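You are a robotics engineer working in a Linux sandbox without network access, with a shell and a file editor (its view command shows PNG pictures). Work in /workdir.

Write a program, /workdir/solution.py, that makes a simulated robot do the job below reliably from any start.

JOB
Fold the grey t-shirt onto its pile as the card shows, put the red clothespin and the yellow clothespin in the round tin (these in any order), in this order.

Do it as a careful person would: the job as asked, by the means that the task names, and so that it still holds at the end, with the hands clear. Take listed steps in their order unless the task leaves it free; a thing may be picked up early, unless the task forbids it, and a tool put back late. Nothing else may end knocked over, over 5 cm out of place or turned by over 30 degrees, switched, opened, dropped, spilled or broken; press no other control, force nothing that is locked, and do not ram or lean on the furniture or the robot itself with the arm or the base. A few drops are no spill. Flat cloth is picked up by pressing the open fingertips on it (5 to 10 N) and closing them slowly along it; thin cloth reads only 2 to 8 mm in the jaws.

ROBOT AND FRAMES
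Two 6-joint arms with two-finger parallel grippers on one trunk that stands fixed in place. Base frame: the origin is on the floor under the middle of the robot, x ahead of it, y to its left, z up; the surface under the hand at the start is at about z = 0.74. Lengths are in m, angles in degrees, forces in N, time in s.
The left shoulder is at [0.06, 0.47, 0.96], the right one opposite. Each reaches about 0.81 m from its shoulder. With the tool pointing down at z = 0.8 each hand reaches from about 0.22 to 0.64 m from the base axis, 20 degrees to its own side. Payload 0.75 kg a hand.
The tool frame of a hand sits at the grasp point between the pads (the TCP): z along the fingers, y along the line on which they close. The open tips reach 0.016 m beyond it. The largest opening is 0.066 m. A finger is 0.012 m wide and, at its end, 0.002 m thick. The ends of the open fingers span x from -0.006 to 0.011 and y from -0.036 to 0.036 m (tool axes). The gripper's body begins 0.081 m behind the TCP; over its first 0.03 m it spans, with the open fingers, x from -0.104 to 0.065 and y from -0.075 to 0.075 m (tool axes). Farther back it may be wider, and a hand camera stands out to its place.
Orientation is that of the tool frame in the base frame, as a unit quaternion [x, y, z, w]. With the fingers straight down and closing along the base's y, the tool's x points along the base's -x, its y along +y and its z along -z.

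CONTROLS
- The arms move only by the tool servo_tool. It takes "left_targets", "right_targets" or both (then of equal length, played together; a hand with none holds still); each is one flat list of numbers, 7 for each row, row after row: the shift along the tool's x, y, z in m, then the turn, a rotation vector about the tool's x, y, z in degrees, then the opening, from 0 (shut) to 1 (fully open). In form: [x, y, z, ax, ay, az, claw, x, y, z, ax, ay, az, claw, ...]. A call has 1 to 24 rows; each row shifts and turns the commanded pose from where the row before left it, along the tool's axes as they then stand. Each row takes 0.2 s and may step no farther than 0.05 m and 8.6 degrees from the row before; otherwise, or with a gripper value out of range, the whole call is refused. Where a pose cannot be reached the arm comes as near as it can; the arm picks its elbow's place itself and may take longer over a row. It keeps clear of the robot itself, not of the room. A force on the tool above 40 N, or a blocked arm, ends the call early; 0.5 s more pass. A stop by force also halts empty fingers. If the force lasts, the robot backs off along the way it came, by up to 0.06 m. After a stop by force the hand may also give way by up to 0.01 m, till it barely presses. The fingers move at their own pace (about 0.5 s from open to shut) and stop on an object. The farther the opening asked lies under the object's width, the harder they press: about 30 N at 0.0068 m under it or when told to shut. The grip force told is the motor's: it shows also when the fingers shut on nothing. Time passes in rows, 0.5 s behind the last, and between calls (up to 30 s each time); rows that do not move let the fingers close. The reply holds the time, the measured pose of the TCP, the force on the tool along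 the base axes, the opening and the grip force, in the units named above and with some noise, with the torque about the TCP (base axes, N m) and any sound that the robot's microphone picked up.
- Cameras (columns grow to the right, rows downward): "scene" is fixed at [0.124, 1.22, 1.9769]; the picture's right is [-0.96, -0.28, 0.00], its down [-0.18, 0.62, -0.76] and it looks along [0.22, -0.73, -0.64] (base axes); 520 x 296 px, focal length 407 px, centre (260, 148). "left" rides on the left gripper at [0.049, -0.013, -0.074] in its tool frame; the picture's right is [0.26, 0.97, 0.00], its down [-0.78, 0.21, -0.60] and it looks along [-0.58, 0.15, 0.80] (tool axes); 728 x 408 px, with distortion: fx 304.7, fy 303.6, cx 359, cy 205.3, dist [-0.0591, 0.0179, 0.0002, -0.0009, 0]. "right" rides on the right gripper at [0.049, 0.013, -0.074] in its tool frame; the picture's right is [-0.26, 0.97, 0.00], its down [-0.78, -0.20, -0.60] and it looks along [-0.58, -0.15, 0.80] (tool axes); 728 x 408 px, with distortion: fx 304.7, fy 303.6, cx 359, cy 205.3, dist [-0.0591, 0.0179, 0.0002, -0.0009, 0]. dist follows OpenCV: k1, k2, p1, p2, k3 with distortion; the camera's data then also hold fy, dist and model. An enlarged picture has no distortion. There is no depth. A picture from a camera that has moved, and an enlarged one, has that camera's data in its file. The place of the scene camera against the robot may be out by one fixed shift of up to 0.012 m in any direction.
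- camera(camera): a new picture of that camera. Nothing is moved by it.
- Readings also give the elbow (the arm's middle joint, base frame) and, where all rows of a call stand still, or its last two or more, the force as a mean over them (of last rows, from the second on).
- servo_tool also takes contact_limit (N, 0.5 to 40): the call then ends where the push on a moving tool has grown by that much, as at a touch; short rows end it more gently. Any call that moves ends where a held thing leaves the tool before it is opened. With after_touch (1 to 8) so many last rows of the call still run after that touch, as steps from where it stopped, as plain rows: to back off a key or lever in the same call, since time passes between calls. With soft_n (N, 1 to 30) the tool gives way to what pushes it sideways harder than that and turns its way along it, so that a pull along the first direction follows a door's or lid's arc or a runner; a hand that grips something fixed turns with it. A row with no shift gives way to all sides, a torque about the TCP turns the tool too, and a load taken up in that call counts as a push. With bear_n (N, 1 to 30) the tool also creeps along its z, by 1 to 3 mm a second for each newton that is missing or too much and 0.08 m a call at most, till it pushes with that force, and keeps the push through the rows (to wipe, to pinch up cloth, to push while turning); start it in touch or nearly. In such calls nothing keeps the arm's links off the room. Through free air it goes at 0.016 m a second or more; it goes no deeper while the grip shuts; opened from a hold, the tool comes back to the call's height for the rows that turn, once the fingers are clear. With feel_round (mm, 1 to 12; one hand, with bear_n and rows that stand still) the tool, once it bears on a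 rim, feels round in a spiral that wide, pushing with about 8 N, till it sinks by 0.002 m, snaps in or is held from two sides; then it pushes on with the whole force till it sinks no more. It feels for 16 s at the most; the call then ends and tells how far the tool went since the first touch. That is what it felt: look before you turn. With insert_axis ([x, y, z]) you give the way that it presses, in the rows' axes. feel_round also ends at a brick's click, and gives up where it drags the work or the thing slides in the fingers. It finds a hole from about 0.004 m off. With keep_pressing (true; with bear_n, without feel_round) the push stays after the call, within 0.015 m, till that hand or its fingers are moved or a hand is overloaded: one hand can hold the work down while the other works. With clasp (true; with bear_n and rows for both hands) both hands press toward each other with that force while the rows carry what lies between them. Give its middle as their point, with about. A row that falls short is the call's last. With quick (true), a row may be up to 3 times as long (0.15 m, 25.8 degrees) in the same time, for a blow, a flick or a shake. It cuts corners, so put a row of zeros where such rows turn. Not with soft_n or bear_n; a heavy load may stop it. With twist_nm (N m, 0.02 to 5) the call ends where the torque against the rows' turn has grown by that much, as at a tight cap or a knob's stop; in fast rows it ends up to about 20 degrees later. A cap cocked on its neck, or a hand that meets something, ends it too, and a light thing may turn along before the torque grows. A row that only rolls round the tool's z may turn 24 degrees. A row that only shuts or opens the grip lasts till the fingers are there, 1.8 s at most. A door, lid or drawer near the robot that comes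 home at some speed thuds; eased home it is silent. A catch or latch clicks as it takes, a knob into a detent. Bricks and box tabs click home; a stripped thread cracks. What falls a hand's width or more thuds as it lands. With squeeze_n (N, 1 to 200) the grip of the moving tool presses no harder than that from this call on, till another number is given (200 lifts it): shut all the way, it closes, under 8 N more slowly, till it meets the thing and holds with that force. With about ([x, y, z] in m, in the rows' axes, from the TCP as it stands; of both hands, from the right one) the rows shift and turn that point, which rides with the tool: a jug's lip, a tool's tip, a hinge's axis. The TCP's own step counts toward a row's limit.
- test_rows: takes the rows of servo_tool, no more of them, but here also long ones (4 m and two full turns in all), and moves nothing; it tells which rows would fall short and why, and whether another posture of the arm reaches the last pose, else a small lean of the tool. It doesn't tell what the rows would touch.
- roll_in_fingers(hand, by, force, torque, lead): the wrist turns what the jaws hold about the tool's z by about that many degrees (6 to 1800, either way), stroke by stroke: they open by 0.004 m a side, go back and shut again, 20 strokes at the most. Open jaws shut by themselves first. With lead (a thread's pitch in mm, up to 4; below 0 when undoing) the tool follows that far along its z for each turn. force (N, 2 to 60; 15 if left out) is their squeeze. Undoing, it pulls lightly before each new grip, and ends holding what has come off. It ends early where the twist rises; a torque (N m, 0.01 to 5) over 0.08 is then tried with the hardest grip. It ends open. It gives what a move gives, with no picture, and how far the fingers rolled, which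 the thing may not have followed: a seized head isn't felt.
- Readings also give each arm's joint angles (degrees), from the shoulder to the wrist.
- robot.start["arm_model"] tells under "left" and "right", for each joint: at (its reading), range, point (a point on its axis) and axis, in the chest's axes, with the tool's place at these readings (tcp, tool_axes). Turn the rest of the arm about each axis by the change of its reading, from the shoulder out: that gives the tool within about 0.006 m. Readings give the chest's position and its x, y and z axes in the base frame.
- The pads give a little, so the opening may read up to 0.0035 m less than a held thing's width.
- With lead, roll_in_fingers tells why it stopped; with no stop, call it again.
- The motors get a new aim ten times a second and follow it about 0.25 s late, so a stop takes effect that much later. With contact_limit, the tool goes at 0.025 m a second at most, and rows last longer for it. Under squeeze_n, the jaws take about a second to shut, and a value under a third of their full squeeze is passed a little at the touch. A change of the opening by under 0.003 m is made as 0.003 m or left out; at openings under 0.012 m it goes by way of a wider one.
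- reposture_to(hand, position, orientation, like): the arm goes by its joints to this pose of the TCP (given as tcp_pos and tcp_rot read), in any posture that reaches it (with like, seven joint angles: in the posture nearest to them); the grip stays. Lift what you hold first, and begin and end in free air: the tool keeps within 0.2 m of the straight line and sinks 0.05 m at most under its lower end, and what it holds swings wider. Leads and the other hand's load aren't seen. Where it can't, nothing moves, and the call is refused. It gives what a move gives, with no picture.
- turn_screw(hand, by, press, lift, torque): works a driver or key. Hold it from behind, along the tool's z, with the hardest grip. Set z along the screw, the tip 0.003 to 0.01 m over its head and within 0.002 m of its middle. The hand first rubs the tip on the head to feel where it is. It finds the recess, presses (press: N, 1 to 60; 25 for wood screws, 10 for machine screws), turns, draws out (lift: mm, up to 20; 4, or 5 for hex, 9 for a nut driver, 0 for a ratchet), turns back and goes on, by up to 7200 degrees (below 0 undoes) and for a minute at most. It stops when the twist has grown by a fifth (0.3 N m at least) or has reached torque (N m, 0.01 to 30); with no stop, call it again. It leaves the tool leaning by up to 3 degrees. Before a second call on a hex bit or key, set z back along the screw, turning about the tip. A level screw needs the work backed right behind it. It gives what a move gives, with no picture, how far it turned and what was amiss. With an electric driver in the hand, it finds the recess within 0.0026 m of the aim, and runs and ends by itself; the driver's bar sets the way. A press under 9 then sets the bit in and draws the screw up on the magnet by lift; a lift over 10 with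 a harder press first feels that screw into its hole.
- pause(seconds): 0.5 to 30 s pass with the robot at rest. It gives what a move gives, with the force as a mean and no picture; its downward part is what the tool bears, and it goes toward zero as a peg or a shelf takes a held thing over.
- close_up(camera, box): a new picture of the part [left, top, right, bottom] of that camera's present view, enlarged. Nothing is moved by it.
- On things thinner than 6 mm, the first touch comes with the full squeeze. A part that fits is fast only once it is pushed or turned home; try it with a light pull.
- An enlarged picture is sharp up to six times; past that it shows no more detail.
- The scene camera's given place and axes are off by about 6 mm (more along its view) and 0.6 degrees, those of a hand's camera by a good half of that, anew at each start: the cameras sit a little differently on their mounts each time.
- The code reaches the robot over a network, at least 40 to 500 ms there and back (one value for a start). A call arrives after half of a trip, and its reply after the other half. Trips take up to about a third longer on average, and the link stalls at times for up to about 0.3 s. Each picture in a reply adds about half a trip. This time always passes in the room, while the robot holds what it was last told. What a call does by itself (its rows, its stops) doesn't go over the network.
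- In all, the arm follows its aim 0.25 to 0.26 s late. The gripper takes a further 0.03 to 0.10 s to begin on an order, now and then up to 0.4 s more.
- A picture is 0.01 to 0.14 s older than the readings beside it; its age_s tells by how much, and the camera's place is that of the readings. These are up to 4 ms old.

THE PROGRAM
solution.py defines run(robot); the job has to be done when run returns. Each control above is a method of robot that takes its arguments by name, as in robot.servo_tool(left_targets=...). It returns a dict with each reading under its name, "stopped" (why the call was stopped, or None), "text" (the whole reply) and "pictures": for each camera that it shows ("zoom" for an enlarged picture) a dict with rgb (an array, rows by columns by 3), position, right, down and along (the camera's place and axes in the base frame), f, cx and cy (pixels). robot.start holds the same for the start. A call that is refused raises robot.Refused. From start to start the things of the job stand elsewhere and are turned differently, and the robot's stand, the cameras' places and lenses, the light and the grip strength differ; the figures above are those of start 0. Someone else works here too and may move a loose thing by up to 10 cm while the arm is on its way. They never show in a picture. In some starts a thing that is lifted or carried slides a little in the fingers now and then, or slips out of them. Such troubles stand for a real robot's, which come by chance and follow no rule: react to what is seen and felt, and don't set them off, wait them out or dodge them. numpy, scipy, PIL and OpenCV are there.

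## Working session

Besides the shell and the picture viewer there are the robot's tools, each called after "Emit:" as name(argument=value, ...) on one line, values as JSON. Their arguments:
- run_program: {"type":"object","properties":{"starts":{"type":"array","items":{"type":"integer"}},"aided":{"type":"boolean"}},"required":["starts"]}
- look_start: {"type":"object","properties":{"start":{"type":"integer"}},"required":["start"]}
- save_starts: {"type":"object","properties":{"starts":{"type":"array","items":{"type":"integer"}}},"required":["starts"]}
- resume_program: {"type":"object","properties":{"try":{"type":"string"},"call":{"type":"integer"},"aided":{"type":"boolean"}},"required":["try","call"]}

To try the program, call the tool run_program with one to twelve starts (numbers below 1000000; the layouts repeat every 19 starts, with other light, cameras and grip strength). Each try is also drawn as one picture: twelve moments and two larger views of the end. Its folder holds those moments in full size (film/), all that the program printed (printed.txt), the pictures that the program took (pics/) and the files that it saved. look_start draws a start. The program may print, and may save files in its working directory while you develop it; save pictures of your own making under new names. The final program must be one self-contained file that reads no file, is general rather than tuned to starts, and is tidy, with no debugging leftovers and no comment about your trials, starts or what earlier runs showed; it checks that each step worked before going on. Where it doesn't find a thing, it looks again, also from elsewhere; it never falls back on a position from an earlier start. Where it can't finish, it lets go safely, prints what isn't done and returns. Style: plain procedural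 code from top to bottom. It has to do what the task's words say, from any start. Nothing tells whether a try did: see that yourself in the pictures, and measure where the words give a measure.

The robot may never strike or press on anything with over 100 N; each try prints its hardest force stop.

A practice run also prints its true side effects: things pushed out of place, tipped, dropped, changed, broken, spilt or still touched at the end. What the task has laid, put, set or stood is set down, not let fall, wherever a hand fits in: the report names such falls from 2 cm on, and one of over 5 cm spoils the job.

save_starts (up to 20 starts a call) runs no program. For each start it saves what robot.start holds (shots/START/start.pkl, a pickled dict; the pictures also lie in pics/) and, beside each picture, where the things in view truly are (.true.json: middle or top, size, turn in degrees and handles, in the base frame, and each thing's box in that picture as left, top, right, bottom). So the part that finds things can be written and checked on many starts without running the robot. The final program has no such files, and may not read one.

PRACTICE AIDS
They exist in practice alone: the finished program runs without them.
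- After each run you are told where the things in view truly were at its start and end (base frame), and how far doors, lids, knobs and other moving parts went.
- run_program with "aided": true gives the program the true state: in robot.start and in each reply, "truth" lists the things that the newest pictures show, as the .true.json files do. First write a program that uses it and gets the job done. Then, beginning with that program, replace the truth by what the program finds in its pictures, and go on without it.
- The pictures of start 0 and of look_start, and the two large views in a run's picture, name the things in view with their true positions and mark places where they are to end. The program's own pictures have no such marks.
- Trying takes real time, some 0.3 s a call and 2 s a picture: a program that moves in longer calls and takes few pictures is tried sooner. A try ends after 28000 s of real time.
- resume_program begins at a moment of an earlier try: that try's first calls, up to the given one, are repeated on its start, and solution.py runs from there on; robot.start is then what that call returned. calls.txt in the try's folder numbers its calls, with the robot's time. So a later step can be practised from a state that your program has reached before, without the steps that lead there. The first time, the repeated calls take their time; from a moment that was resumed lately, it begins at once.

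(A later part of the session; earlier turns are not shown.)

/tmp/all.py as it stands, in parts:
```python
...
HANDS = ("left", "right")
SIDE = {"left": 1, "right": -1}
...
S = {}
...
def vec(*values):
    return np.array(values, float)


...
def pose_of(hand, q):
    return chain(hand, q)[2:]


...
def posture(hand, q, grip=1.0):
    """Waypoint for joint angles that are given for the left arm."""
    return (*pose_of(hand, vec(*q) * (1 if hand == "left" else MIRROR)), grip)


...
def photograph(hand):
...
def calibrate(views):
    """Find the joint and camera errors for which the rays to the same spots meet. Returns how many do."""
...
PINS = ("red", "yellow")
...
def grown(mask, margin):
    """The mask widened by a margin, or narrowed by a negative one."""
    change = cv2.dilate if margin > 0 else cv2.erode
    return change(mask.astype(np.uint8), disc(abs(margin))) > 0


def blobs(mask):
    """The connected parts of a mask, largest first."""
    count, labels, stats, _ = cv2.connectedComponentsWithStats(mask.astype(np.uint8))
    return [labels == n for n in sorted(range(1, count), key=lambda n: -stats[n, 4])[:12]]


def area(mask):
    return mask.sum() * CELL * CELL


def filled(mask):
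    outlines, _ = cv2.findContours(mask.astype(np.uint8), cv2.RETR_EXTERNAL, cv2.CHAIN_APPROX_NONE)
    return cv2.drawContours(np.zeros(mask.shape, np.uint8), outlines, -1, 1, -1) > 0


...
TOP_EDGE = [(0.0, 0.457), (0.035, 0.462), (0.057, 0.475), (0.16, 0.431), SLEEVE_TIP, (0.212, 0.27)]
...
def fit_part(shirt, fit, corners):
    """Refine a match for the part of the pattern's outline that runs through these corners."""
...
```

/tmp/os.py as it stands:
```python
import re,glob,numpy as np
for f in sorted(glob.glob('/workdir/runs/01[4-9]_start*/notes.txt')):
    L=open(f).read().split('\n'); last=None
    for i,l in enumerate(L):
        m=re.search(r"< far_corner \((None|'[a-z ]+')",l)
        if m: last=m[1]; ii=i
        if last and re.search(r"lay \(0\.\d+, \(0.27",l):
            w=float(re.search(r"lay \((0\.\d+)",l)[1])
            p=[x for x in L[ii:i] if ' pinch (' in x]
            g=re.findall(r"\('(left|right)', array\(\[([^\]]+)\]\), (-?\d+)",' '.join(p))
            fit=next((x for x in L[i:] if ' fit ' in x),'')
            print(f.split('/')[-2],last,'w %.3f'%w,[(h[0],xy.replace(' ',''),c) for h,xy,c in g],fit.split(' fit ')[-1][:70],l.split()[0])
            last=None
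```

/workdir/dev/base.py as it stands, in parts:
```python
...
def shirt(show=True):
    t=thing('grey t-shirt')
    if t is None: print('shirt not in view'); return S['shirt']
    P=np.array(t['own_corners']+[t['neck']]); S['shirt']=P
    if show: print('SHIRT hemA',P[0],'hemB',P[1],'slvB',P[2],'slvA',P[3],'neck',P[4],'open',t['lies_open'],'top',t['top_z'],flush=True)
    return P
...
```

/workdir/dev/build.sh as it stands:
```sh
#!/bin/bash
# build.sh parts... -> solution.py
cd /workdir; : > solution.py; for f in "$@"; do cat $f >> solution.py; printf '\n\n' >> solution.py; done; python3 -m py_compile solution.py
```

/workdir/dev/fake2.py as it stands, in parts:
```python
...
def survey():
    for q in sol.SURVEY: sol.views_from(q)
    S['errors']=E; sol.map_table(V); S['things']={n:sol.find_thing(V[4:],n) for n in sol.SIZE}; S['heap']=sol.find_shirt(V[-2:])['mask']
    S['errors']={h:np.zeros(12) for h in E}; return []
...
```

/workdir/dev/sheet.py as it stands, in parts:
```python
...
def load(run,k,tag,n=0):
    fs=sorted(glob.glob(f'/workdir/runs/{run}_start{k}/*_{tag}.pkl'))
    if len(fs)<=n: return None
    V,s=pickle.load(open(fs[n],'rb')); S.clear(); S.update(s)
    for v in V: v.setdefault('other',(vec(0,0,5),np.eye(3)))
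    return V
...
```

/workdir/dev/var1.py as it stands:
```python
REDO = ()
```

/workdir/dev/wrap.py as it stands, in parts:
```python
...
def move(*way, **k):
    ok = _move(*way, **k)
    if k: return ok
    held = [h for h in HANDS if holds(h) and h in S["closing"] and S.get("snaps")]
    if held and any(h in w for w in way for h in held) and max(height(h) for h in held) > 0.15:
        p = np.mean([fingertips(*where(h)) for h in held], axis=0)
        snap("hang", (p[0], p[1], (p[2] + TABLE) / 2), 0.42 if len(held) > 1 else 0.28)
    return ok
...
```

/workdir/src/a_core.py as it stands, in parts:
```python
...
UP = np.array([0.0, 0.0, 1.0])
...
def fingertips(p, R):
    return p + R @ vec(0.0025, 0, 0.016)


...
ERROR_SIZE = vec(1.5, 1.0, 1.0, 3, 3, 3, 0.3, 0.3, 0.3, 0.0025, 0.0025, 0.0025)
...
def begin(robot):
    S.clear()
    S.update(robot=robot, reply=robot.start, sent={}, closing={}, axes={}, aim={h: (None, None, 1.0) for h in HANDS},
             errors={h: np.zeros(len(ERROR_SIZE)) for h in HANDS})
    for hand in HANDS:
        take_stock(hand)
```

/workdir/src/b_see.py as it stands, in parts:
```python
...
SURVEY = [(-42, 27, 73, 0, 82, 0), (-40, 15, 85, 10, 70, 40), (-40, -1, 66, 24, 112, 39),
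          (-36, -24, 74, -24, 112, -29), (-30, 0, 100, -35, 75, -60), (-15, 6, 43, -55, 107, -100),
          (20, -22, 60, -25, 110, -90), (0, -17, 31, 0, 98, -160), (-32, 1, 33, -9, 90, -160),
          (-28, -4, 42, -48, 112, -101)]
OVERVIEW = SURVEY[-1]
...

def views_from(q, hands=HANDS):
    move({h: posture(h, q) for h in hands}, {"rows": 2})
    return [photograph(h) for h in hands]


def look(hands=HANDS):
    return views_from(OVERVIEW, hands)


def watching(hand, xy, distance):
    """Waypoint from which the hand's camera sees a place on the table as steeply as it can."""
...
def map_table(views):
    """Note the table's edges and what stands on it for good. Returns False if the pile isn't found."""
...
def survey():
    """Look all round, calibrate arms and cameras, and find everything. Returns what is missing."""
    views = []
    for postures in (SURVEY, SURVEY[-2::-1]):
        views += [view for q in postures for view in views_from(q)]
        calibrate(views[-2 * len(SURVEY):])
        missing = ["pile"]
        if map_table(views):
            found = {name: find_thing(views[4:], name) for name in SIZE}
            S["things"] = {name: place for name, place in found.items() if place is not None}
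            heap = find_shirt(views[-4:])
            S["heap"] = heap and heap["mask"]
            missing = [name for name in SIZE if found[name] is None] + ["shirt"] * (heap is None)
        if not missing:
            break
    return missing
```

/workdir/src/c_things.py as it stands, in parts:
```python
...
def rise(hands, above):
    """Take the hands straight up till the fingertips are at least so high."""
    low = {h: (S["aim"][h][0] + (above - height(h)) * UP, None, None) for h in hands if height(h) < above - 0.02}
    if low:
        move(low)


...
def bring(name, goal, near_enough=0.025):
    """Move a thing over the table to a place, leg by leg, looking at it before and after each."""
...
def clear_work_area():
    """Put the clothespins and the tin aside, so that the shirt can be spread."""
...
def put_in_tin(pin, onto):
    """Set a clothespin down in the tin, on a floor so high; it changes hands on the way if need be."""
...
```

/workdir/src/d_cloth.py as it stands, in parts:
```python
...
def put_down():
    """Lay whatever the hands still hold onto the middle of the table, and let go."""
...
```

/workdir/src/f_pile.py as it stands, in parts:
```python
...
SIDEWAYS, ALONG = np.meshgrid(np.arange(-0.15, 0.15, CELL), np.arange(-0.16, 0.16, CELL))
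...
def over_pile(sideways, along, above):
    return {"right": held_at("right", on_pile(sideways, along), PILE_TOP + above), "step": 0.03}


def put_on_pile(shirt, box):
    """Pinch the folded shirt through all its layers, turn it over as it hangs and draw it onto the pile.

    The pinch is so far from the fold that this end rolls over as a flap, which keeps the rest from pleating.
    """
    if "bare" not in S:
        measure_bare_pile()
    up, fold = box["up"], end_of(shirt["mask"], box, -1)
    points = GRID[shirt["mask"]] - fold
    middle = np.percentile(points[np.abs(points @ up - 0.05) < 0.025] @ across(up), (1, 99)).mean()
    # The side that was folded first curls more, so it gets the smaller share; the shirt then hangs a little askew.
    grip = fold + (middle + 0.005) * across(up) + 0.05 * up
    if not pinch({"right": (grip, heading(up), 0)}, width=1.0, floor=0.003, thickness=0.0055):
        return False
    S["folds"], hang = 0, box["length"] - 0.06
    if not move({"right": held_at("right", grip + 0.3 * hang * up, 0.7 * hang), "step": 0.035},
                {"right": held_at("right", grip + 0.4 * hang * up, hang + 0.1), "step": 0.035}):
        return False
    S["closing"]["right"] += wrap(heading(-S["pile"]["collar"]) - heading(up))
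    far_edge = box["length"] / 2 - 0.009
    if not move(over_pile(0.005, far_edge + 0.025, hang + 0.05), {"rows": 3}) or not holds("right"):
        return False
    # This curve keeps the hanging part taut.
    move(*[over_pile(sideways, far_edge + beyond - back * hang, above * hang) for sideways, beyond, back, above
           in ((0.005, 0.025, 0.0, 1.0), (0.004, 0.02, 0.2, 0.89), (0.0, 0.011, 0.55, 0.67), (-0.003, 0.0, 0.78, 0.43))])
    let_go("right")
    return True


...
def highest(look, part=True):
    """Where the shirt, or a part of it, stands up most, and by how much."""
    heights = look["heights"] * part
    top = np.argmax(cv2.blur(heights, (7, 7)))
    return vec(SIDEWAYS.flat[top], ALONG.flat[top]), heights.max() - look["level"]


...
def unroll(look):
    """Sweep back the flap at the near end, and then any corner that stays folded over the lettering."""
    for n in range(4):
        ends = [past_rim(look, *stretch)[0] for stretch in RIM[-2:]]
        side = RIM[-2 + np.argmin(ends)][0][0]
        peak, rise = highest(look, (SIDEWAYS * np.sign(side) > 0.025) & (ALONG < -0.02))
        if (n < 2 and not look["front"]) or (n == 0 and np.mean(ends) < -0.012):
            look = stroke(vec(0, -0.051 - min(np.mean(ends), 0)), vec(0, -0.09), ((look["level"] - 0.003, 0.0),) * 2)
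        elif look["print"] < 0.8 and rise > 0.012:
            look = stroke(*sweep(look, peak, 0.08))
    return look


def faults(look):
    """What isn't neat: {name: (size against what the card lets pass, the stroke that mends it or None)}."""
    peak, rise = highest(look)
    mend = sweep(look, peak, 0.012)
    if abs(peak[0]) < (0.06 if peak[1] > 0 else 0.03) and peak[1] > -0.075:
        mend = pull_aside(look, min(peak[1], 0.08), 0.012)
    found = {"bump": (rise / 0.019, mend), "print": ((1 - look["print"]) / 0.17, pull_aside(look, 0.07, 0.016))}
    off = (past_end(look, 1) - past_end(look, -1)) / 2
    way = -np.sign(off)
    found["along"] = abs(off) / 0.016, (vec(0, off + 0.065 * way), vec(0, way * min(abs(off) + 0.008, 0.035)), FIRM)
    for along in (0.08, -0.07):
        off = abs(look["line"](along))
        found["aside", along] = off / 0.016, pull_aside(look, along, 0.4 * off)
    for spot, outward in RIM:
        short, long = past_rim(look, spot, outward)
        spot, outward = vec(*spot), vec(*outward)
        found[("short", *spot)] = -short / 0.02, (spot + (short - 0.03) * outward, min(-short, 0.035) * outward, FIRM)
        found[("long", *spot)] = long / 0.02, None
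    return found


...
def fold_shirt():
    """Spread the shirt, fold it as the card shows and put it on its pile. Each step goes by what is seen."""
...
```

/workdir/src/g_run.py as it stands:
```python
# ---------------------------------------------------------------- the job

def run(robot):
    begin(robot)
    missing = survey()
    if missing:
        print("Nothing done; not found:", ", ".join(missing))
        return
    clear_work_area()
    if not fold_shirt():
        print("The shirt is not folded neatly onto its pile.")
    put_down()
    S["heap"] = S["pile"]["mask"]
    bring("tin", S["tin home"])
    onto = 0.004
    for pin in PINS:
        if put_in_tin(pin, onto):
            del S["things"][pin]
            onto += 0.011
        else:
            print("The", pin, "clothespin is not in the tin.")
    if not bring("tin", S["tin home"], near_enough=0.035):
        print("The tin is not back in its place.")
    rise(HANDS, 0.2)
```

```bash
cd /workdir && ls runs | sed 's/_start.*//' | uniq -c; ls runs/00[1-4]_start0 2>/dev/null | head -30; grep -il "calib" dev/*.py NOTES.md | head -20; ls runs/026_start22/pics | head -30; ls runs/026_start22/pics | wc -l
```

```text
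      1 002
      3 003
     12 004
     12 005
      7 006
     10 007
      1 008
     12 009
     12 010
      1 011
      1 012
     12 013
     12 014
      4 015
     12 016
      8 017
     12 018
     12 019
      1 020
      1 021
      1 022
      1 023
      1 024
      1 025
     12 026
runs/003_start0:
calls.txt
film
film.png
log.pkl
pics
printed.txt
solution.py

runs/004_start0:
calls.txt
film
film.png
log.pkl
pics
printed.txt
solution.py
dev/cal1.py
dev/cal3.py
dev/cal4.py
dev/cal5.py
dev/cal6.py
dev/fake.py
NOTES.md
000_left.json
000_left.png
000_right.json
000_right.png
000_scene.json
000_scene.png
002_left.json
002_left.png
003_right.json
003_right.png
005_left.json
005_left.png
006_right.json
006_right.png
009_left.json
009_left.png
010_right.json
010_right.png
012_left.json
012_left.png
013_right.json
013_right.png
016_left.json
016_left.png
017_right.json
017_right.png
019_left.json
019_left.png
020_right.json
020_right.png
208
```

```bash
cd /workdir && cat > /tmp/c.py <<'E'
import pickle,glob,sys,numpy as np
exec(open('/tmp/all.py').read())
for f in sorted(glob.glob('runs/00[56]_*/*_survey.pkl')):
    d=pickle.load(open(f,'rb'))
    views=d[0] if isinstance(d,(tuple,list)) else d['views']
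    S.clear(); q=vec(0,0,90,0,80,0)
    S.update(sent={h:pose_of(h,q) for h in HANDS},aim={h:(None,None,1) for h in HANDS})
    print(f,len(views),calibrate(views),flush=True)
E
timeout 500 python /tmp/c.py
```

```text
runs/005_start0/027_survey.pkl 18 2913
runs/005_start1/027_survey.pkl 18 1721
runs/005_start10/027_survey.pkl 18 1494
runs/005_start11/027_survey.pkl 18 1625
runs/005_start2/027_survey.pkl 18 1601
runs/005_start3/027_survey.pkl 18 1660
runs/005_start4/027_survey.pkl 18 1481
runs/005_start5/027_survey.pkl 18 1401
runs/005_start6/027_survey.pkl 18 1798
runs/005_start7/027_survey.pkl 18 1829
runs/005_start8/027_survey.pkl 18 1809
runs/005_start9/027_survey.pkl 18 2042
runs/006_start12/027_survey.pkl 18 1884
runs/006_start13/027_survey.pkl 18 1630
runs/006_start14/027_survey.pkl 18 2144
runs/006_start15/027_survey.pkl 18 1765
runs/006_start16/027_survey.pkl 18 2213
runs/006_start17/027_survey.pkl 18 1776
runs/006_start18/027_survey.pkl 18 2072
```

```bash
cd /workdir && python - <<'E'
import re
def sub(f,a,b,n=1):
    s=open(f).read(); assert s.count(a)>=1,(f,a); assert n==0 or s.count(a)==n,(f,a,s.count(a)); open(f,'w').write(s.replace(a,b))
sub('src/b_see.py','''def look(hands=HANDS):
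    return views_from(OVERVIEW, hands)


''','')
sub('src/b_see.py','''def views_from(q, hands=HANDS):
    move({h: posture(h, q) for h in hands}, {"rows": 2})
    return [photograph(h) for h in hands]''','''def views_from(q):
    move({h: posture(h, q) for h in HANDS}, {"rows": 2})
    return [photograph(h) for h in HANDS]''')
sub('src/b_see.py','''        calibrate(views[-2 * len(SURVEY):])
        missing = ["pile"]
        if map_table(views):''','''        calibrated = calibrate(views[-2 * len(SURVEY):]) > 150
        missing = ["pile" if calibrated else "landmarks for the calibration"]
        if calibrated and map_table(views):''')
sub('src/f_pile.py','''        peak, rise = highest(look, (SIDE''','''        peak, excess = highest(look, (SIDE''')
sub('src/f_pile.py','and rise > 0.012','and excess > 0.012')
sub('src/f_pile.py','peak, rise = highest(look)','peak, excess = highest(look)')
sub('src/f_pile.py','(rise / 0.019, mend)','(excess / 0.019, mend)')
E
grep -n "views_from" src/*.py dev/wrap.py; awk 'length>120{print FILENAME":"FNR": "$0}' src/*.py
```

```text
src/b_see.py:116:def views_from(q):
src/b_see.py:300:        views += [view for q in postures for view in views_from(q)]
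src/c_things.py:52:            found = find_thing([view for q in postures for view in views_from(q)], name)
src/c_things.py:116:     move({hand: (None, None, 0.38)}, {hand: (p + 0.07 * UP, None, None), "step": 0.025}, {hand: (p + 0.14 * UP, None, 0.6)})
src/d_cloth.py:26:     slope = np.array([fingertips(*pose_of(hand, q + e)) - fingertips(p, R) for e in step * np.eye(6)]) / np.radians(step)
src/d_cloth.py:58:     """Press open fingertips on the cloth at {hand: (place, closing heading, slack)}, shut them slowly, lift a little."""
src/e_shirt.py:152:     return area(shirt["mask"]) > 0.1 and fit["gap"] < (0.026 if fit_part(shirt, fit, TOP_EDGE)["gap"] < 0.009 else 0.014)
src/f_pile.py:73:             path = line + np.min([path, wide[:, 1:-3] + 0.15, wide[:, 3:-1] + 0.15, wide[:, :-4] + 0.4, wide[:, 4:] + 0.4], 0)
src/f_pile.py:95:     mask = filled(blobs(grown(grown(heights > S["bare"] + 0.007, -0.004), 0.004) | (np.hypot(SIDEWAYS, ALONG) < 0.01))[0])
src/f_pile.py:161:            in ((0.005, 0.025, 0.0, 1.0), (0.004, 0.02, 0.2, 0.89), (0.0, 0.011, 0.55, 0.67), (-0.003, 0.0, 0.78, 0.43))])
```

```bash
cd /workdir && python - <<'E'
def sub(f,a,b,n=1):
    s=open(f).read(); assert s.count(a)==n,(f,a,s.count(a)); open(f,'w').write(s.replace(a,b))
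sub('src/c_things.py','''"step": 0.025}, {hand: (p + 0.14 * UP, None, 0.6)})''','''"step": 0.025},
         {hand: (p + 0.14 * UP, None, 0.6)})''')
sub('src/d_cloth.py','''    slope = np.array([fingertips(*pose_of(hand, q + e)) - fingertips(p, R) for e in step * np.eye(6)]) / np.radians(step)
''','''    slope = np.array([fingertips(*pose_of(hand, q + e)) - fingertips(p, R) for e in step * np.eye(6)])
    slope /= np.radians(step)
''')
sub('src/d_cloth.py','shut them slowly, lift a little.','shut slowly, lift a little.')
sub('src/e_shirt.py','''    return area(shirt["mask"]) > 0.1 and fit["gap"] < (0.026 if fit_part(shirt, fit, TOP_EDGE)["gap"] < 0.009 else 0.014)
''','''    top_is_flat = fit_part(shirt, fit, TOP_EDGE)["gap"] < 0.009
    return area(shirt["mask"]) > 0.1 and fit["gap"] < (0.026 if top_is_flat else 0.014)
''')
sub('src/f_pile.py','''            path = line + np.min([path, wide[:, 1:-3] + 0.15, wide[:, 3:-1] + 0.15, wide[:, :-4] + 0.4, wide[:, 4:] + 0.4], 0)
''','''            path = line + np.min([path, wide[:, 1:-3] + 0.15, wide[:, 3:-1] + 0.15,
                                  wide[:, :-4] + 0.4, wide[:, 4:] + 0.4], 0)
''')
sub('src/f_pile.py','''    mask = filled(blobs(grown(grown(heights > S["bare"] + 0.007, -0.004), 0.004) | (np.hypot(SIDEWAYS, ALONG) < 0.01))[0])
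''','''    raised = grown(grown(heights > S["bare"] + 0.007, -0.004), 0.004)
    mask = filled(blobs(raised | (np.hypot(SIDEWAYS, ALONG) < 0.01))[0])
''')
sub('src/f_pile.py','''    move(*[over_pile(sideways, far_edge + beyond - back * hang, above * hang) for sideways, beyond, back, above
           in ((0.005, 0.025, 0.0, 1.0), (0.004, 0.02, 0.2, 0.89), (0.0, 0.011, 0.55, 0.67), (-0.003, 0.0, 0.78, 0.43))])
''','''    curve = (0.005, 0.025, 0.0, 1.0), (0.004, 0.02, 0.2, 0.89), (0.0, 0.011, 0.55, 0.67), (-0.003, 0.0, 0.78, 0.43)
    move(*[over_pile(sideways, far_edge + beyond - back * hang, above * hang)
           for sideways, beyond, back, above in curve])
''')
sub('src/a_core.py','''    S.update(robot=robot, reply=robot.start, sent={}, closing={}, axes={}, aim={h: (None, None, 1.0) for h in HANDS},
             errors={h: np.zeros(len(ERROR_SIZE)) for h in HANDS})''','''    S.update(robot=robot, reply=robot.start, sent={}, axes={}, closing={h: 90.0 for h in HANDS},
             aim={h: (None, None, 1.0) for h in HANDS}, errors={h: np.zeros(len(ERROR_SIZE)) for h in HANDS})''')
open('src/g_run.py','w').write('''# ---------------------------------------------------------------- the job

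def do_job():
    missing = survey()
    if missing:
        print("Nothing done; not found:", ", ".join(missing))
        return
    clear_work_area()
    if not fold_shirt():
        print("The shirt is not folded neatly onto its pile.")
    put_down()
    S["heap"] = S["pile"]["mask"]
    bring("tin", S["tin home"])
    onto = 0.004
    for pin in PINS:
        if put_in_tin(pin, onto):
            del S["things"][pin]
            onto += 0.011
        else:
            print("The", pin, "clothespin is not in the tin.")
    if not bring("tin", S["tin home"], near_enough=0.035):
        print("The tin is not back in its place.")


def run(robot):
    begin(robot)
    try:
        do_job()
    except robot.Refused as refusal:
        print("The job is not finished, as a call was refused:", refusal)
        put_down()
    rise(HANDS, 0.2)
''')
s=open('src/a_core.py').read()
open('src/a_core.py','w').write('''"""Fold the grey t-shirt onto its pile, then put the red and the yellow clothespin in the tin.

The hands' cameras first look all round, which also calibrates the arms. The tin and the clothespins
are put aside, the shirt is spread face down, folded as the card shows, turned over onto the pile and
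smoothed. Then the tin goes back to its place and the clothespins go in.
"""
'''+s)
E
awk 'length>120{print FILENAME":"FNR": "$0}' src/*.py; grep -n "Refused" dev/fake2.py | head -3
dev/build.sh src/[a-g]_*.py dev/dbg.py dev/wrap.py dev/var1.py && timeout 500 python dev/fake2.py 22 /workdir/dev/fk3.py v 2>&1 | cut -c1-200 | grep -v " pile {" | tail -70
```

```text
#110 t=245 real=8 release at [array([0.3596, 0.2018, 0.8   ]), array([ 0.4265, -0.1449,  0.76  ])] [0.008, 0.008]
#112 t=253 real=8 > box_of
#112 t=253 real=8 < box_of L 0.474 W 0.206 F 0.99
#112 t=253 real=8 fit 96 [ 0.316  -0.1687] gap 0.0156 area 0.097 print 0.0
#112 t=253 real=8 > fold_hem
#114 t=261 real=8 pinch (0.6, 6.0, 0.0) real 0 [('left', array([ 0.294, -0.149]), 28, 'lean', 24, 'op', 0.008, 0.1, 'tips', array([ 0.294, -0.149,  0.77 ])), ('right', array([ 0.46, -0.15]), 90, 'lean
#115 t=266 real=8 < fold_hem None
#115 t=266 real=8 release at [array([0.294, 0.065, 0.768]), array([0.4635, 0.0687, 0.7685])] [0.008, 0.008]
#117 t=273 real=8 > box_of
#117 t=273 real=8 < box_of L 0.250 W 0.198 F 1.02
#117 t=273 real=8 fit 70 [ 0.1413 -0.3161] gap 0.022 area 0.05 print 0.0
#117 t=273 real=8 > put_on_pile
#117 t=273 real=8 > measure_bare_pile
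#123 t=281 real=8 < measure_bare_pile (array([[0., 0.],
       [0., 0.],
       [0., 0.]]), array([ 0.4391, -0.6079]))
#125 t=288 real=9 pinch (1.0, 6.0, 0.003) real 0 [('right', array([ 0.372, -0.111]), 90, 'lean', 0, 'op', 0.008, 0.1, 'tips', array([ 0.372, -0.111,  0.773]))]
#128 t=299 real=9 release at [array([ 0.411 , -0.624 ,  0.8627])] [0.008]
#129 t=301 real=9 < put_on_pile True
#135 t=308 real=9 faults level 0.030 True [('short -0.045 -0.126', 3.6), ('short -0.104 -0.055', 3.35), ('aside -0.07', 3.27), ('short 0.045 -0.126', 2.43)]
#135 t=308 real=9 stroke [ 0.      0.0093  0.     -0.09    0.027   0.      0.027   0.    ]
#143 t=323 real=9 faults level 0.026 True [('short 0.045 -0.126', 1.3), ('short -0.045 -0.126', 1.3), ('bump', 1.26), ('print', 1.04)]
#143 t=323 real=9 stroke [0.0448 0.08   0.0202 0.     0.011  1.     0.011  1.    ]
#152 t=336 real=9 faults level 0.024 True [('short -0.045 -0.126', 2.0), ('short -0.104 -0.055', 1.4), ('short 0.045 -0.126', 1.3), ('bump', 1.26)]
#152 t=336 real=9 stroke [-0.0316  0.08   -0.0294  0.      0.011   1.      0.011   1.    ]
#161 t=350 real=9 faults level 0.024 True [('short -0.045 -0.126', 1.1), ('long -0.104 0.05', 1.1), ('aside 0.08', 0.96), ('short 0.045 -0.126', 0.9)]
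#161 t=350 real=9 stroke [-0.0438 -0.07   -0.0192  0.      0.011   1.      0.011   1.    ]
#170 t=363 real=9 faults level 0.022 True [('print', 1.58), ('short -0.045 -0.126', 1.4), ('bump', 1.37), ('short -0.104 -0.055', 1.13)]
#170 t=363 real=9 stroke [ 0.063  -0.07    0.0144  0.      0.011   1.      0.011   1.    ]
#179 t=375 real=9 faults level 0.024 True [('short -0.045 -0.126', 1.2), ('bump', 0.74), ('aside -0.07', 0.7), ('print', 0.65)]
#179 t=375 real=9 stroke [-0.0349  0.015  -0.0221  0.      0.011   1.      0.011   1.    ]
#188 t=388 real=9 faults level 0.022 True [('short -0.104 0.05', 1.7), ('short 0.045 -0.126', 1.5), ('short -0.045 -0.126', 1.0), ('along', 0.78)]
#188 t=388 real=9 stroke [0.0496 0.015  0.0096 0.     0.011  1.     0.011  1.    ]
#197 t=401 real=9 faults level 0.030 True [('short -0.045 -0.126', 3.6), ('short -0.104 -0.055', 3.35), ('aside -0.07', 3.27), ('short 0.045 -0.126', 2.43)]
#197 t=401 real=9 stroke [-0.045 -0.024  0.    -0.035  0.006  2.5    0.006  2.5  ]
#206 t=417 real=9 faults level 0.026 True [('short 0.045 -0.126', 1.3), ('short -0.045 -0.126', 1.3), ('bump', 1.26), ('print', 1.04)]
#206 t=417 real=9 stroke [ 0.045 -0.07   0.    -0.026  0.006  2.5    0.006  2.5  ]
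#215 t=432 real=9 faults level 0.024 True [('short -0.045 -0.126', 2.0), ('short -0.104 -0.055', 1.4), ('short 0.045 -0.126', 1.3), ('bump', 1.26)]
#215 t=432 real=9 stroke [-0.045 -0.056  0.    -0.035  0.006  2.5    0.006  2.5  ]
#224 t=448 real=9 faults level 0.024 True [('short -0.045 -0.126', 1.1), ('long -0.104 0.05', 1.1), ('aside 0.08', 0.96), ('short 0.045 -0.126', 0.9)]
#224 t=448 real=9 stroke [-0.0297  0.08   -0.0214  0.      0.011   1.      0.011   1.    ]
#233 t=461 real=9 faults level 0.022 True [('print', 1.58), ('short -0.045 -0.126', 1.4), ('bump', 1.37), ('short -0.104 -0.055', 1.13)]
#233 t=461 real=9 stroke [0.0422 0.07   0.0188 0.     0.011  1.     0.011  1.    ]
#242 t=475 real=9 faults level 0.024 True [('short -0.045 -0.126', 1.2), ('bump', 0.74), ('aside -0.07', 0.7), ('print', 0.65)]
#242 t=475 real=9 stroke [ 0.075 -0.061  0.025 -0.025  0.024  0.     0.024  0.   ]
#250 t=487 real=9 faults level 0.022 True [('short -0.104 0.05', 1.7), ('short 0.045 -0.126', 1.5), ('short -0.045 -0.126', 1.0), ('along', 0.78)]
#250 t=487 real=9 stroke [-0.04   0.05  -0.034  0.     0.006  2.5    0.006  2.5  ]
#259 t=500 real=9 faults level 0.030 True [('short -0.045 -0.126', 3.6), ('short -0.104 -0.055', 3.35), ('aside -0.07', 3.27), ('short 0.045 -0.126', 2.43)]
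#259 t=500 real=9 worst 3.6000000000000045
#259 t=500 real=9 > take_off_pile
#261 t=508 real=9 pinch (0.85, 6.0, 0.044000000000000004) real 0 [('right', array([ 0.4547, -0.599 ]), 24, 'lean', 0, 'op', 0.008, 0.1, 'tips', array([ 0.4547, -0.599 ,  0.814 ]))]
#262 t=511 real=9 < take_off_pile True
#267 t=525 real=9 Traceback (most recent call last):
  File "/workdir/solution.py", line 1775, in run
    _run(robot)
    ~~~~^^^^^^^
  File "/workdir/solution.py", line 1636, in run
    do_job()
    ~~~~~~^^
  File "/workdir/solution.py", line 1617, in do_job
    if not fold_shirt():
           ~~~~~~~~~~^^
  File "/workdir/solution.py", line 1703, in g
    r = f(*a, **k)
  File "/workdir/solution.py", line 1581, in fold_shirt
    shirt = see_shirt(*HANDS, thick=S["folds"] == 3)
  File "<string>", line 14, in see_shirt
IndexError: list index out of range
```

```bash
cd /workdir && ls -d runs/026_* | sed 's/.*start//' | awk '{printf "%d(%d) ",$1,$1%19}'; echo; ls -d runs/* | sed 's/.*start//' | sort -n | uniq | tr '\n' ' '; rm -rf old/src027; cp -r src old/src027; dev/build.sh src/[a-g]_*.py; python - <<'E'
s=open('/workdir/solution.py').read().rstrip()+'\n'
open('/workdir/solution.py','w').write(s)
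E
python -m py_compile solution.py; tail -12 solution.py; grep -n "note(\|keep(\|open(\|truth\|pickle" solution.py; wc -l solution.py; cp solution.py old/clean027.py; df -h /workdir | tail -1
```

```text
22(3) 23(4) 26(7) 29(10) 30(11) 31(12) 36(17) 38(0) 43(5) 46(8) 54(16) 56(18) 
0 1 2 3 4 5 6 7 8 9 10 11 12 13 14 15 16 17 18 19 20 21 22 23 24 25 26 27 28 29 30 31 32 33 34 35 36 37 38 43 46 54 56     if not bring("tin", S["tin home"], near_enough=0.035):
        print("The tin is not back in its place.")


def run(robot):
    begin(robot)
    try:
        do_job()
    except robot.Refused as refusal:
        print("The job is not finished, as a call was refused:", refusal)
        put_down()
    rise(HANDS, 0.2)
1210:def lies_open(shirt, fit):
1600:        elif lies_open(shirt, fit) and turns < 2 + S["face up"]:
1640 solution.py
/dev/vda        252G   13G   69G  16% /
```

Emit:
run_program(starts=[39,40,42,44,45,47,48,49,51,52,53,55])

```text
start 39: the program ran to its end; ended at 664 s after 320 calls; force stops 1, the hardest at 43 N; side effects: none; picture: runs/027_start39/film.png
truly, at the start (base frame, m): grey t-shirt middle [0.507, -0.268, 0.766], its own corners (two of the hem, then the upper outer ends) [[0.451, -0.288, 0.746], [0.48, -0.243, 0.742], [0.515, -0.303, 0.741], [0.515, -0.123, 0.747]], the middle of its top edge [0.55, -0.233, 0.742], 21% lying open; red clothespin middle [0.358, 0.089, 0.745], turned -84.0 degrees; tin top [0.548, 0.172, 0.744], turned -76.0 degrees; yellow clothespin middle [0.259, 0.157, 0.745], turned 145.0 degrees; round tin middle [0.548, 0.172, 0.765], turned -76.0 degrees
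truly, at the end (base frame, m): grey t-shirt middle [0.397, -0.665, 0.794], its own corners (two of the hem, then the upper outer ends) [[0.484, -0.605, 0.783], [0.499, -0.677, 0.789], [0.43, -0.61, 0.802], [0.412, -0.696, 0.79]], the middle of its top edge [0.525, -0.635, 0.781], 28% lying open; red clothespin middle [0.544, 0.179, 0.749], turned -99.0 degrees; tin top [0.545, 0.175, 0.744], turned -89.0 degrees; yellow clothespin middle [0.546, 0.178, 0.76], turned 10.0 degrees; round tin middle [0.545, 0.175, 0.765], turned -89.0 degrees; folded grey t-shirt middle [0.409, -0.667, 0.771], turned -77.0 degrees; folded grey t-shirt middle [0.408, -0.657, 0.75], turned -79.0 degrees; mug middle [0.83, 0.29, 0.787], turned -90.0 degrees

start 40: the program ran to its end; ended at 630 s after 325 calls; force stops 0; side effects: none; picture: runs/027_start40/film.png
truly, at the start (base frame, m): grey t-shirt middle [0.495, -0.274, 0.766], its own corners (two of the hem, then the upper outer ends) [[0.436, -0.276, 0.746], [0.477, -0.242, 0.742], [0.492, -0.309, 0.741], [0.547, -0.138, 0.747]], the middle of its top edge [0.547, -0.253, 0.742], 21% lying open; red clothespin middle [0.245, 0.158, 0.745], turned -81.0 degrees; tin top [0.387, 0.241, 0.744], turned -25.0 degrees; yellow clothespin middle [0.369, -0.013, 0.745], turned 39.0 degrees; round tin middle [0.387, 0.241, 0.765], turned -25.0 degrees
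truly, at the end (base frame, m): grey t-shirt middle [0.443, -0.672, 0.796], its own corners (two of the hem, then the upper outer ends) [[0.494, -0.573, 0.79], [0.544, -0.653, 0.792], [0.461, -0.608, 0.802], [0.48, -0.704, 0.794]], the middle of its top edge [0.564, -0.617, 0.783], 26% lying open; red clothespin middle [0.39, 0.236, 0.749], turned 127.0 degrees; tin top [0.386, 0.239, 0.744], turned -31.0 degrees; yellow clothespin middle [0.386, 0.239, 0.76], turned 36.0 degrees; round tin middle [0.386, 0.239, 0.765], turned -31.0 degrees; folded grey t-shirt middle [0.466, -0.678, 0.771], turned -66.0 degrees; folded grey t-shirt middle [0.463, -0.674, 0.75], turned -69.0 degrees

start 42: the program ran to its end; ended at 59 s after 57 calls; force stops 0; side effects: none; picture: runs/027_start42/film.png
truly, at the start (base frame, m): grey t-shirt middle [0.553, -0.329, 0.766], its own corners (two of the hem, then the upper outer ends) [[0.497, -0.352, 0.746], [0.524, -0.305, 0.742], [0.562, -0.363, 0.741], [0.552, -0.183, 0.747]], the middle of its top edge [0.593, -0.291, 0.742], 20% lying open; red clothespin middle [0.349, 0.113, 0.745], turned 78.0 degrees; tin top [0.525, 0.018, 0.744], turned -124.0 degrees; yellow clothespin middle [0.42, -0.115, 0.745], turned -172.0 degrees; round tin middle [0.525, 0.018, 0.765], turned -124.0 degrees
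truly, at the end (base frame, m): grey t-shirt middle [0.553, -0.329, 0.766], its own corners (two of the hem, then the upper outer ends) [[0.497, -0.352, 0.746], [0.524, -0.305, 0.742], [0.562, -0.363, 0.741], [0.552, -0.183, 0.747]], the middle of its top edge [0.593, -0.291, 0.742], 20% lying open; red clothespin middle [0.349, 0.113, 0.745], turned 78.0 degrees; tin top [0.525, 0.018, 0.744], turned -124.0 degrees; yellow clothespin middle [0.42, -0.115, 0.745], turned -172.0 degrees; round tin middle [0.525, 0.018, 0.765], turned -124.0 degrees
Nothing done; not found: pile

start 44: the program ran to its end; ended at 530 s after 244 calls; force stops 0; side effects: none; picture: runs/027_start44/film.png
truly, at the start (base frame, m): grey t-shirt middle [0.471, -0.201, 0.766], its own corners (two of the hem, then the upper outer ends) [[0.419, -0.229, 0.746], [0.44, -0.18, 0.742], [0.485, -0.233, 0.741], [0.455, -0.056, 0.747]], the middle of its top edge [0.507, -0.159, 0.742], 20% lying open; red clothespin middle [0.265, 0.315, 0.745], turned -11.0 degrees; tin top [0.456, 0.117, 0.744], turned -61.0 degrees; yellow clothespin middle [0.334, 0.075, 0.745], turned 91.0 degrees; round tin middle [0.456, 0.117, 0.765], turned -61.0 degrees
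truly, at the end (base frame, m): grey t-shirt middle [0.405, -0.453, 0.795], its own corners (two of the hem, then the upper outer ends) [[0.483, -0.409, 0.783], [0.495, -0.5, 0.783], [0.45, -0.4, 0.805], [0.414, -0.468, 0.794]], the middle of its top edge [0.541, -0.429, 0.777], 29% lying open; red clothespin middle [0.456, 0.115, 0.749], turned -13.0 degrees; tin top [0.454, 0.115, 0.744], turned -55.0 degrees; yellow clothespin middle [0.456, 0.117, 0.76], turned 91.0 degrees; round tin middle [0.454, 0.115, 0.765], turned -55.0 degrees; folded grey t-shirt middle [0.418, -0.459, 0.771], turned -86.0 degrees; folded grey t-shirt middle [0.418, -0.453, 0.75], turned -89.0 degrees

start 45: the program ran to its end; ended at 618 s after 272 calls; force stops 0; side effects: none; picture: runs/027_start45/film.png
truly, at the start (base frame, m): grey t-shirt middle [0.521, -0.232, 0.766], its own corners (two of the hem, then the upper outer ends) [[0.463, -0.248, 0.746], [0.495, -0.205, 0.742], [0.526, -0.266, 0.741], [0.537, -0.087, 0.747]], the middle of its top edge [0.565, -0.199, 0.742], 21% lying open; red clothespin middle [0.525, 0.098, 0.745], turned 32.0 degrees; tin top [0.527, -0.009, 0.744], turned -79.0 degrees; yellow clothespin middle [0.39, 0.082, 0.745], turned 57.0 degrees; round tin middle [0.527, -0.009, 0.765], turned -79.0 degrees; folded grey t-shirt middle [0.452, -0.61, 0.771], turned -85.0 degrees; folded grey t-shirt middle [0.453, -0.603, 0.75], turned -87.0 degrees
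truly, at the end (base frame, m): grey t-shirt middle [0.425, -0.614, 0.796], its own corners (two of the hem, then the upper outer ends) [[0.516, -0.578, 0.787], [0.509, -0.662, 0.788], [0.478, -0.57, 0.803], [0.442, -0.669, 0.794]], the middle of its top edge [0.554, -0.601, 0.791], 26% lying open; red clothespin middle [0.527, -0.019, 0.749], turned 31.0 degrees; tin top [0.526, -0.016, 0.744], turned -79.0 degrees; yellow clothespin middle [0.535, -0.018, 0.76], turned -154.0 degrees; round tin middle [0.526, -0.016, 0.765], turned -79.0 degrees

start 47: the program ran to its end; ended at 980 s after 464 calls; force stops 0; side effects: none; picture: runs/027_start47/film.png
truly, at the start (base frame, m): grey t-shirt middle [0.545, -0.155, 0.766], its own corners (two of the hem, then the upper outer ends) [[0.502, -0.196, 0.746], [0.51, -0.143, 0.742], [0.566, -0.183, 0.741], [0.491, -0.019, 0.747]], the middle of its top edge [0.569, -0.105, 0.742], 21% lying open; red clothespin middle [0.351, -0.019, 0.745], turned -1.0 degrees; tin top [0.588, 0.106, 0.744], turned -57.0 degrees; yellow clothespin middle [0.318, 0.235, 0.745], turned 120.0 degrees; round tin middle [0.588, 0.106, 0.765], turned -57.0 degrees; folded grey t-shirt middle [0.493, -0.536, 0.771], turned -107.0 degrees; folded grey t-shirt middle [0.492, -0.533, 0.75], turned -109.0 degrees
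truly, at the end (base frame, m): grey t-shirt middle [0.475, -0.536, 0.795], its own corners (two of the hem, then the upper outer ends) [[0.588, -0.521, 0.785], [0.55, -0.597, 0.785], [0.535, -0.49, 0.801], [0.471, -0.582, 0.786]], the middle of its top edge [0.611, -0.548, 0.783], 27% lying open; red clothespin middle [0.586, 0.105, 0.749], turned -2.0 degrees; tin top [0.586, 0.107, 0.744], turned -60.0 degrees; yellow clothespin middle [0.589, 0.109, 0.76], turned 136.0 degrees; round tin middle [0.586, 0.107, 0.765], turned -60.0 degrees; folded grey t-shirt middle [0.489, -0.547, 0.771], turned -109.0 degrees; folded grey t-shirt middle [0.489, -0.537, 0.75], turned -111.0 degrees

start 48: the program ran to its end; ended at 636 s after 304 calls; force stops 0; side effects: none; picture: runs/027_start48/film.png
truly, at the start (base frame, m): grey t-shirt middle [0.441, -0.359, 0.766], its own corners (two of the hem, then the upper outer ends) [[0.382, -0.37, 0.746], [0.418, -0.329, 0.742], [0.444, -0.394, 0.741], [0.47, -0.216, 0.747]], the middle of its top edge [0.488, -0.33, 0.742], 20% lying open; red clothespin middle [0.387, -0.061, 0.745], turned -148.0 degrees; tin top [0.518, 0.034, 0.744], turned -67.0 degrees; yellow clothespin middle [0.267, 0.029, 0.745], turned 36.0 degrees; round tin middle [0.518, 0.034, 0.765], turned -67.0 degrees; folded grey t-shirt middle [0.425, -0.727, 0.771], turned -59.0 degrees; folded grey t-shirt middle [0.421, -0.725, 0.75], turned -61.0 degrees
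truly, at the end (base frame, m): grey t-shirt middle [0.401, -0.729, 0.794], its own corners (two of the hem, then the upper outer ends) [[0.468, -0.646, 0.789], [0.519, -0.717, 0.788], [0.412, -0.669, 0.8], [0.407, -0.753, 0.792]], the middle of its top edge [0.506, -0.652, 0.783], 29% lying open; red clothespin middle [0.494, 0.047, 0.749], turned -147.0 degrees; tin top [0.489, 0.049, 0.744], turned -79.0 degrees; yellow clothespin middle [0.49, 0.048, 0.76], turned -112.0 degrees; round tin middle [0.489, 0.049, 0.765], turned -79.0 degrees; folded grey t-shirt middle [0.425, -0.727, 0.771], turned -59.0 degrees; folded grey t-shirt middle [0.421, -0.725, 0.75], turned -61.0 degrees

start 49: the program ran to its end; ended at 616 s after 277 calls; force stops 0; side effects: none; picture: runs/027_start49/film.png
truly, at the start (base frame, m): grey t-shirt middle [0.633, -0.266, 0.766], its own corners (two of the hem, then the upper outer ends) [[0.584, -0.3, 0.746], [0.6, -0.249, 0.742], [0.65, -0.297, 0.741], [0.602, -0.123, 0.747]], the middle of its top edge [0.665, -0.22, 0.742], 20% lying open; red clothespin middle [0.403, 0.067, 0.745], turned 99.0 degrees; tin top [0.675, 0.164, 0.744], turned -56.0 degrees; yellow clothespin middle [0.305, 0.034, 0.745], turned -60.0 degrees; round tin middle [0.675, 0.164, 0.765], turned -56.0 degrees
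truly, at the end (base frame, m): grey t-shirt middle [0.478, -0.516, 0.796], its own corners (two of the hem, then the upper outer ends) [[0.553, -0.452, 0.783], [0.577, -0.534, 0.786], [0.516, -0.455, 0.798], [0.505, -0.548, 0.791]], the middle of its top edge [0.596, -0.446, 0.791], 27% lying open; red clothespin middle [0.675, 0.171, 0.749], turned 145.0 degrees; tin top [0.669, 0.174, 0.744], turned -68.0 degrees; yellow clothespin middle [0.67, 0.174, 0.76], turned -32.0 degrees; round tin middle [0.669, 0.174, 0.765], turned -68.0 degrees; folded grey t-shirt middle [0.492, -0.518, 0.771], turned -72.0 degrees; folded grey t-shirt middle [0.49, -0.509, 0.75], turned -75.0 degrees; mug middle [0.93, 0.29, 0.787], turned -90.0 degrees

start 51: the program ran to its end; ended at 730 s after 305 calls; force stops 3, the hardest at 40 N; side effects: none; picture: runs/027_start51/film.png
truly, at the start (base frame, m): grey t-shirt middle [0.505, -0.242, 0.766], its own corners (two of the hem, then the upper outer ends) [[0.449, -0.262, 0.746], [0.478, -0.217, 0.742], [0.513, -0.276, 0.741], [0.513, -0.097, 0.747]], the middle of its top edge [0.548, -0.207, 0.742], 21% lying open; red clothespin middle [0.347, 0.102, 0.745], turned 156.0 degrees; tin top [0.634, 0.203, 0.744], turned -77.0 degrees; yellow clothespin middle [0.504, 0.162, 0.745], turned -66.0 degrees
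truly, at the end (base frame, m): grey t-shirt middle [0.464, -0.557, 0.795], its own corners (two of the hem, then the upper outer ends) [[0.546, -0.547, 0.786], [0.524, -0.636, 0.787], [0.537, -0.531, 0.799], [0.469, -0.6, 0.788]], the middle of its top edge [0.605, -0.572, 0.774], 28% lying open; red clothespin middle [0.639, 0.211, 0.749], turned 141.0 degrees; tin top [0.638, 0.208, 0.744], turned -76.0 degrees; yellow clothespin middle [0.639, 0.209, 0.76], turned -49.0 degrees; round tin middle [0.638, 0.208, 0.765], turned -76.0 degrees; folded grey t-shirt middle [0.48, -0.56, 0.771], turned -100.0 degrees; folded grey t-shirt middle [0.478, -0.562, 0.75], turned -103.0 degrees; mug middle [0.88, 0.34, 0.787], turned -90.0 degrees

start 52: the program ran to its end; ended at 609 s after 311 calls; force stops 0; side effects: none; picture: runs/027_start52/film.png
truly, at the start (base frame, m): grey t-shirt middle [0.493, -0.238, 0.766], its own corners (two of the hem, then the upper outer ends) [[0.441, -0.265, 0.746], [0.463, -0.217, 0.742], [0.506, -0.27, 0.741], [0.479, -0.092, 0.747]], the middle of its top edge [0.53, -0.196, 0.742], 20% lying open; red clothespin middle [0.515, -0.043, 0.745], turned -165.0 degrees; tin top [0.666, 0.17, 0.744], turned -109.0 degrees; yellow clothespin middle [0.482, 0.117, 0.745], turned 2.0 degrees; round tin middle [0.666, 0.17, 0.765], turned -109.0 degrees
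truly, at the end (base frame, m): grey t-shirt middle [0.459, -0.581, 0.795], its own corners (two of the hem, then the upper outer ends) [[0.561, -0.542, 0.793], [0.553, -0.616, 0.784], [0.502, -0.533, 0.806], [0.48, -0.621, 0.789]], the middle of its top edge [0.585, -0.546, 0.782], 27% lying open; red clothespin middle [0.339, -0.048, 0.745], turned 176.0 degrees; tin top [0.657, 0.174, 0.744], turned -128.0 degrees; yellow clothespin middle [0.663, 0.172, 0.749], turned -14.0 degrees
The red clothespin is not in the tin.
The tin is not back in its place.

start 53: the program ran to its end; ended at 531 s after 244 calls; force stops 0; side effects: none; picture: runs/027_start53/film.png
truly, at the start (base frame, m): grey t-shirt middle [0.487, -0.145, 0.766], its own corners (two of the hem, then the upper outer ends) [[0.446, -0.188, 0.746], [0.452, -0.134, 0.742], [0.51, -0.171, 0.741], [0.428, -0.011, 0.747]], the middle of its top edge [0.509, -0.094, 0.742], 20% lying open; red clothespin middle [0.473, 0.084, 0.745], turned -177.0 degrees; tin top [0.494, 0.266, 0.744], turned -67.0 degrees; yellow clothespin middle [0.316, 0.286, 0.745], turned -157.0 degrees; round tin middle [0.494, 0.266, 0.765], turned -67.0 degrees
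truly, at the end (base frame, m): grey t-shirt middle [0.363, -0.568, 0.794], its own corners (two of the hem, then the upper outer ends) [[0.457, -0.568, 0.788], [0.447, -0.642, 0.783], [0.417, -0.527, 0.804], [0.382, -0.617, 0.795]], the middle of its top edge [0.501, -0.579, 0.783], 27% lying open; red clothespin middle [0.506, 0.265, 0.749], turned -177.0 degrees; tin top [0.5, 0.265, 0.744], turned -69.0 degrees; yellow clothespin middle [0.503, 0.266, 0.76], turned -158.0 degrees; round tin middle [0.5, 0.265, 0.765], turned -69.0 degrees; mug middle [0.83, 0.39, 0.787], turned -90.0 degrees

start 55: the program ran to its end; ended at 534 s after 275 calls; force stops 0; side effects: none; picture: runs/027_start55/film.png
truly, at the start (base frame, m): grey t-shirt middle [0.563, -0.229, 0.766], its own corners (two of the hem, then the upper outer ends) [[0.52, -0.27, 0.746], [0.528, -0.217, 0.742], [0.584, -0.256, 0.741], [0.509, -0.093, 0.747]], the middle of its top edge [0.587, -0.179, 0.742], 20% lying open; red clothespin middle [0.32, 0.216, 0.745], turned 141.0 degrees; tin top [0.497, 0.018, 0.744], turned 15.0 degrees; yellow clothespin middle [0.349, -0.084, 0.745], turned 28.0 degrees; round tin middle [0.497, 0.018, 0.765], turned 15.0 degrees; folded grey t-shirt middle [0.471, -0.625, 0.771], turned -94.0 degrees; folded grey t-shirt middle [0.468, -0.625, 0.75], turned -96.0 degrees
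truly, at the end (base frame, m): grey t-shirt middle [0.44, -0.619, 0.794], its own corners (two of the hem, then the upper outer ends) [[0.53, -0.576, 0.786], [0.512, -0.653, 0.785], [0.491, -0.574, 0.801], [0.454, -0.657, 0.794]], the middle of its top edge [0.58, -0.625, 0.783], 28% lying open; red clothespin middle [0.497, 0.02, 0.749], turned -158.0 degrees; tin top [0.494, 0.018, 0.744], turned 13.0 degrees; yellow clothespin middle [0.499, 0.02, 0.76], turned -152.0 degrees; round tin middle [0.494, 0.018, 0.765], turned 13.0 degrees; folded grey t-shirt middle [0.471, -0.625, 0.771], turned -94.0 degrees; folded grey t-shirt middle [0.468, -0.625, 0.75], turned -96.0 degrees
```

```bash
cd /workdir; ls runs/027_start42 runs/027_start42/pics | head -30; cat runs/027_start42/calls.txt | head -12; cat runs/027_start42/pics/002_left.json; tail -75 runs/027_start52/calls.txt | cut -c1-150
```

```text
runs/027_start42:
calls.txt
film
film.png
pics
printed.txt
solution.py

runs/027_start42/pics:
000_left.json
000_left.png
000_right.json
000_right.png
000_scene.json
000_scene.png
002_left.json
002_left.png
003_right.json
003_right.png
005_left.json
005_left.png
006_right.json
006_right.png
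009_left.json
009_left.png
010_right.json
010_right.png
012_left.json
012_left.png
013_right.json
1 2.2 s servo_tool
2 2.3 s camera
3 2.4 s camera
4 4.6 s servo_tool
5 4.7 s camera
6 4.8 s camera
7 7.1 s servo_tool
8 7.2 s camera
9 7.3 s camera
10 10.4 s servo_tool
11 10.4 s camera
12 10.6 s camera
{"position": [0.3756, 0.1706, 1.0182], "right": [0.4474, 0.8943, 0.0048], "down": [0.7438, -0.375, 0.5534], "along": [0.4967, -0.244, -0.8329], "f": 304.7, "cx": 359.0, "cy": 205.3, "fy": 303.6, "dist": [-0.0591, 0.0179, 0.0002, -0.0009, 0], "model": "radial", "age_s": 0.026}237 488.4 s servo_tool
238 491.1 s servo_tool
239 491.2 s camera
240 493.6 s servo_tool
241 496.3 s servo_tool
242 496.3 s camera
243 499.0 s servo_tool
244 499.0 s camera
245 502.7 s servo_tool
246 503.9 s servo_tool
247 504.8 s servo_tool
248 506.8 s servo_tool
249 511.8 s servo_tool
250 514.4 s servo_tool
251 514.4 s camera
252 516.7 s servo_tool
253 519.3 s servo_tool
254 519.4 s camera
255 522.1 s servo_tool
256 522.1 s camera
257 526.4 s servo_tool
258 527.5 s servo_tool
259 528.5 s servo_tool
260 530.5 s servo_tool
261 533.6 s servo_tool
262 536.6 s servo_tool
263 539.1 s servo_tool
264 539.2 s camera
265 541.5 s servo_tool
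266 544.0 s servo_tool
267 544.1 s camera
268 546.8 s servo_tool
269 546.9 s camera
270 550.9 s servo_tool
271 552.1 s servo_tool
272 552.9 s servo_tool
273 554.8 s servo_tool
274 560.2 s servo_tool
275 560.3 s camera
276 562.1 s servo_tool
277 562.2 s camera
278 564.1 s servo_tool
279 564.1 s camera
280 568.4 s servo_tool
281 569.8 s servo_tool
282 571.6 s servo_tool
283 574.3 s servo_tool
284 575.7 s servo_tool
285 577.3 s servo_tool
286 579.2 s servo_tool
287 584.5 s servo_tool
288 584.6 s camera
289 585.8 s servo_tool
290 585.9 s camera
291 589.5 s servo_tool
292 589.6 s camera
293 589.7 s camera
294 594.6 s servo_tool
295 594.7 s camera
296 594.8 s camera
297 597.8 s servo_tool
298 597.9 s camera
299 598.0 s camera
300 600.8 s servo_tool
301 600.9 s camera
302 601.0 s camera
303 603.4 s servo_tool
304 603.4 s camera
305 603.5 s camera
306 605.9 s servo_tool
307 606.0 s camera
308 606.1 s camera
309 609.1 s servo_tool
310 609.2 s camera
311 609.3 s camera
```

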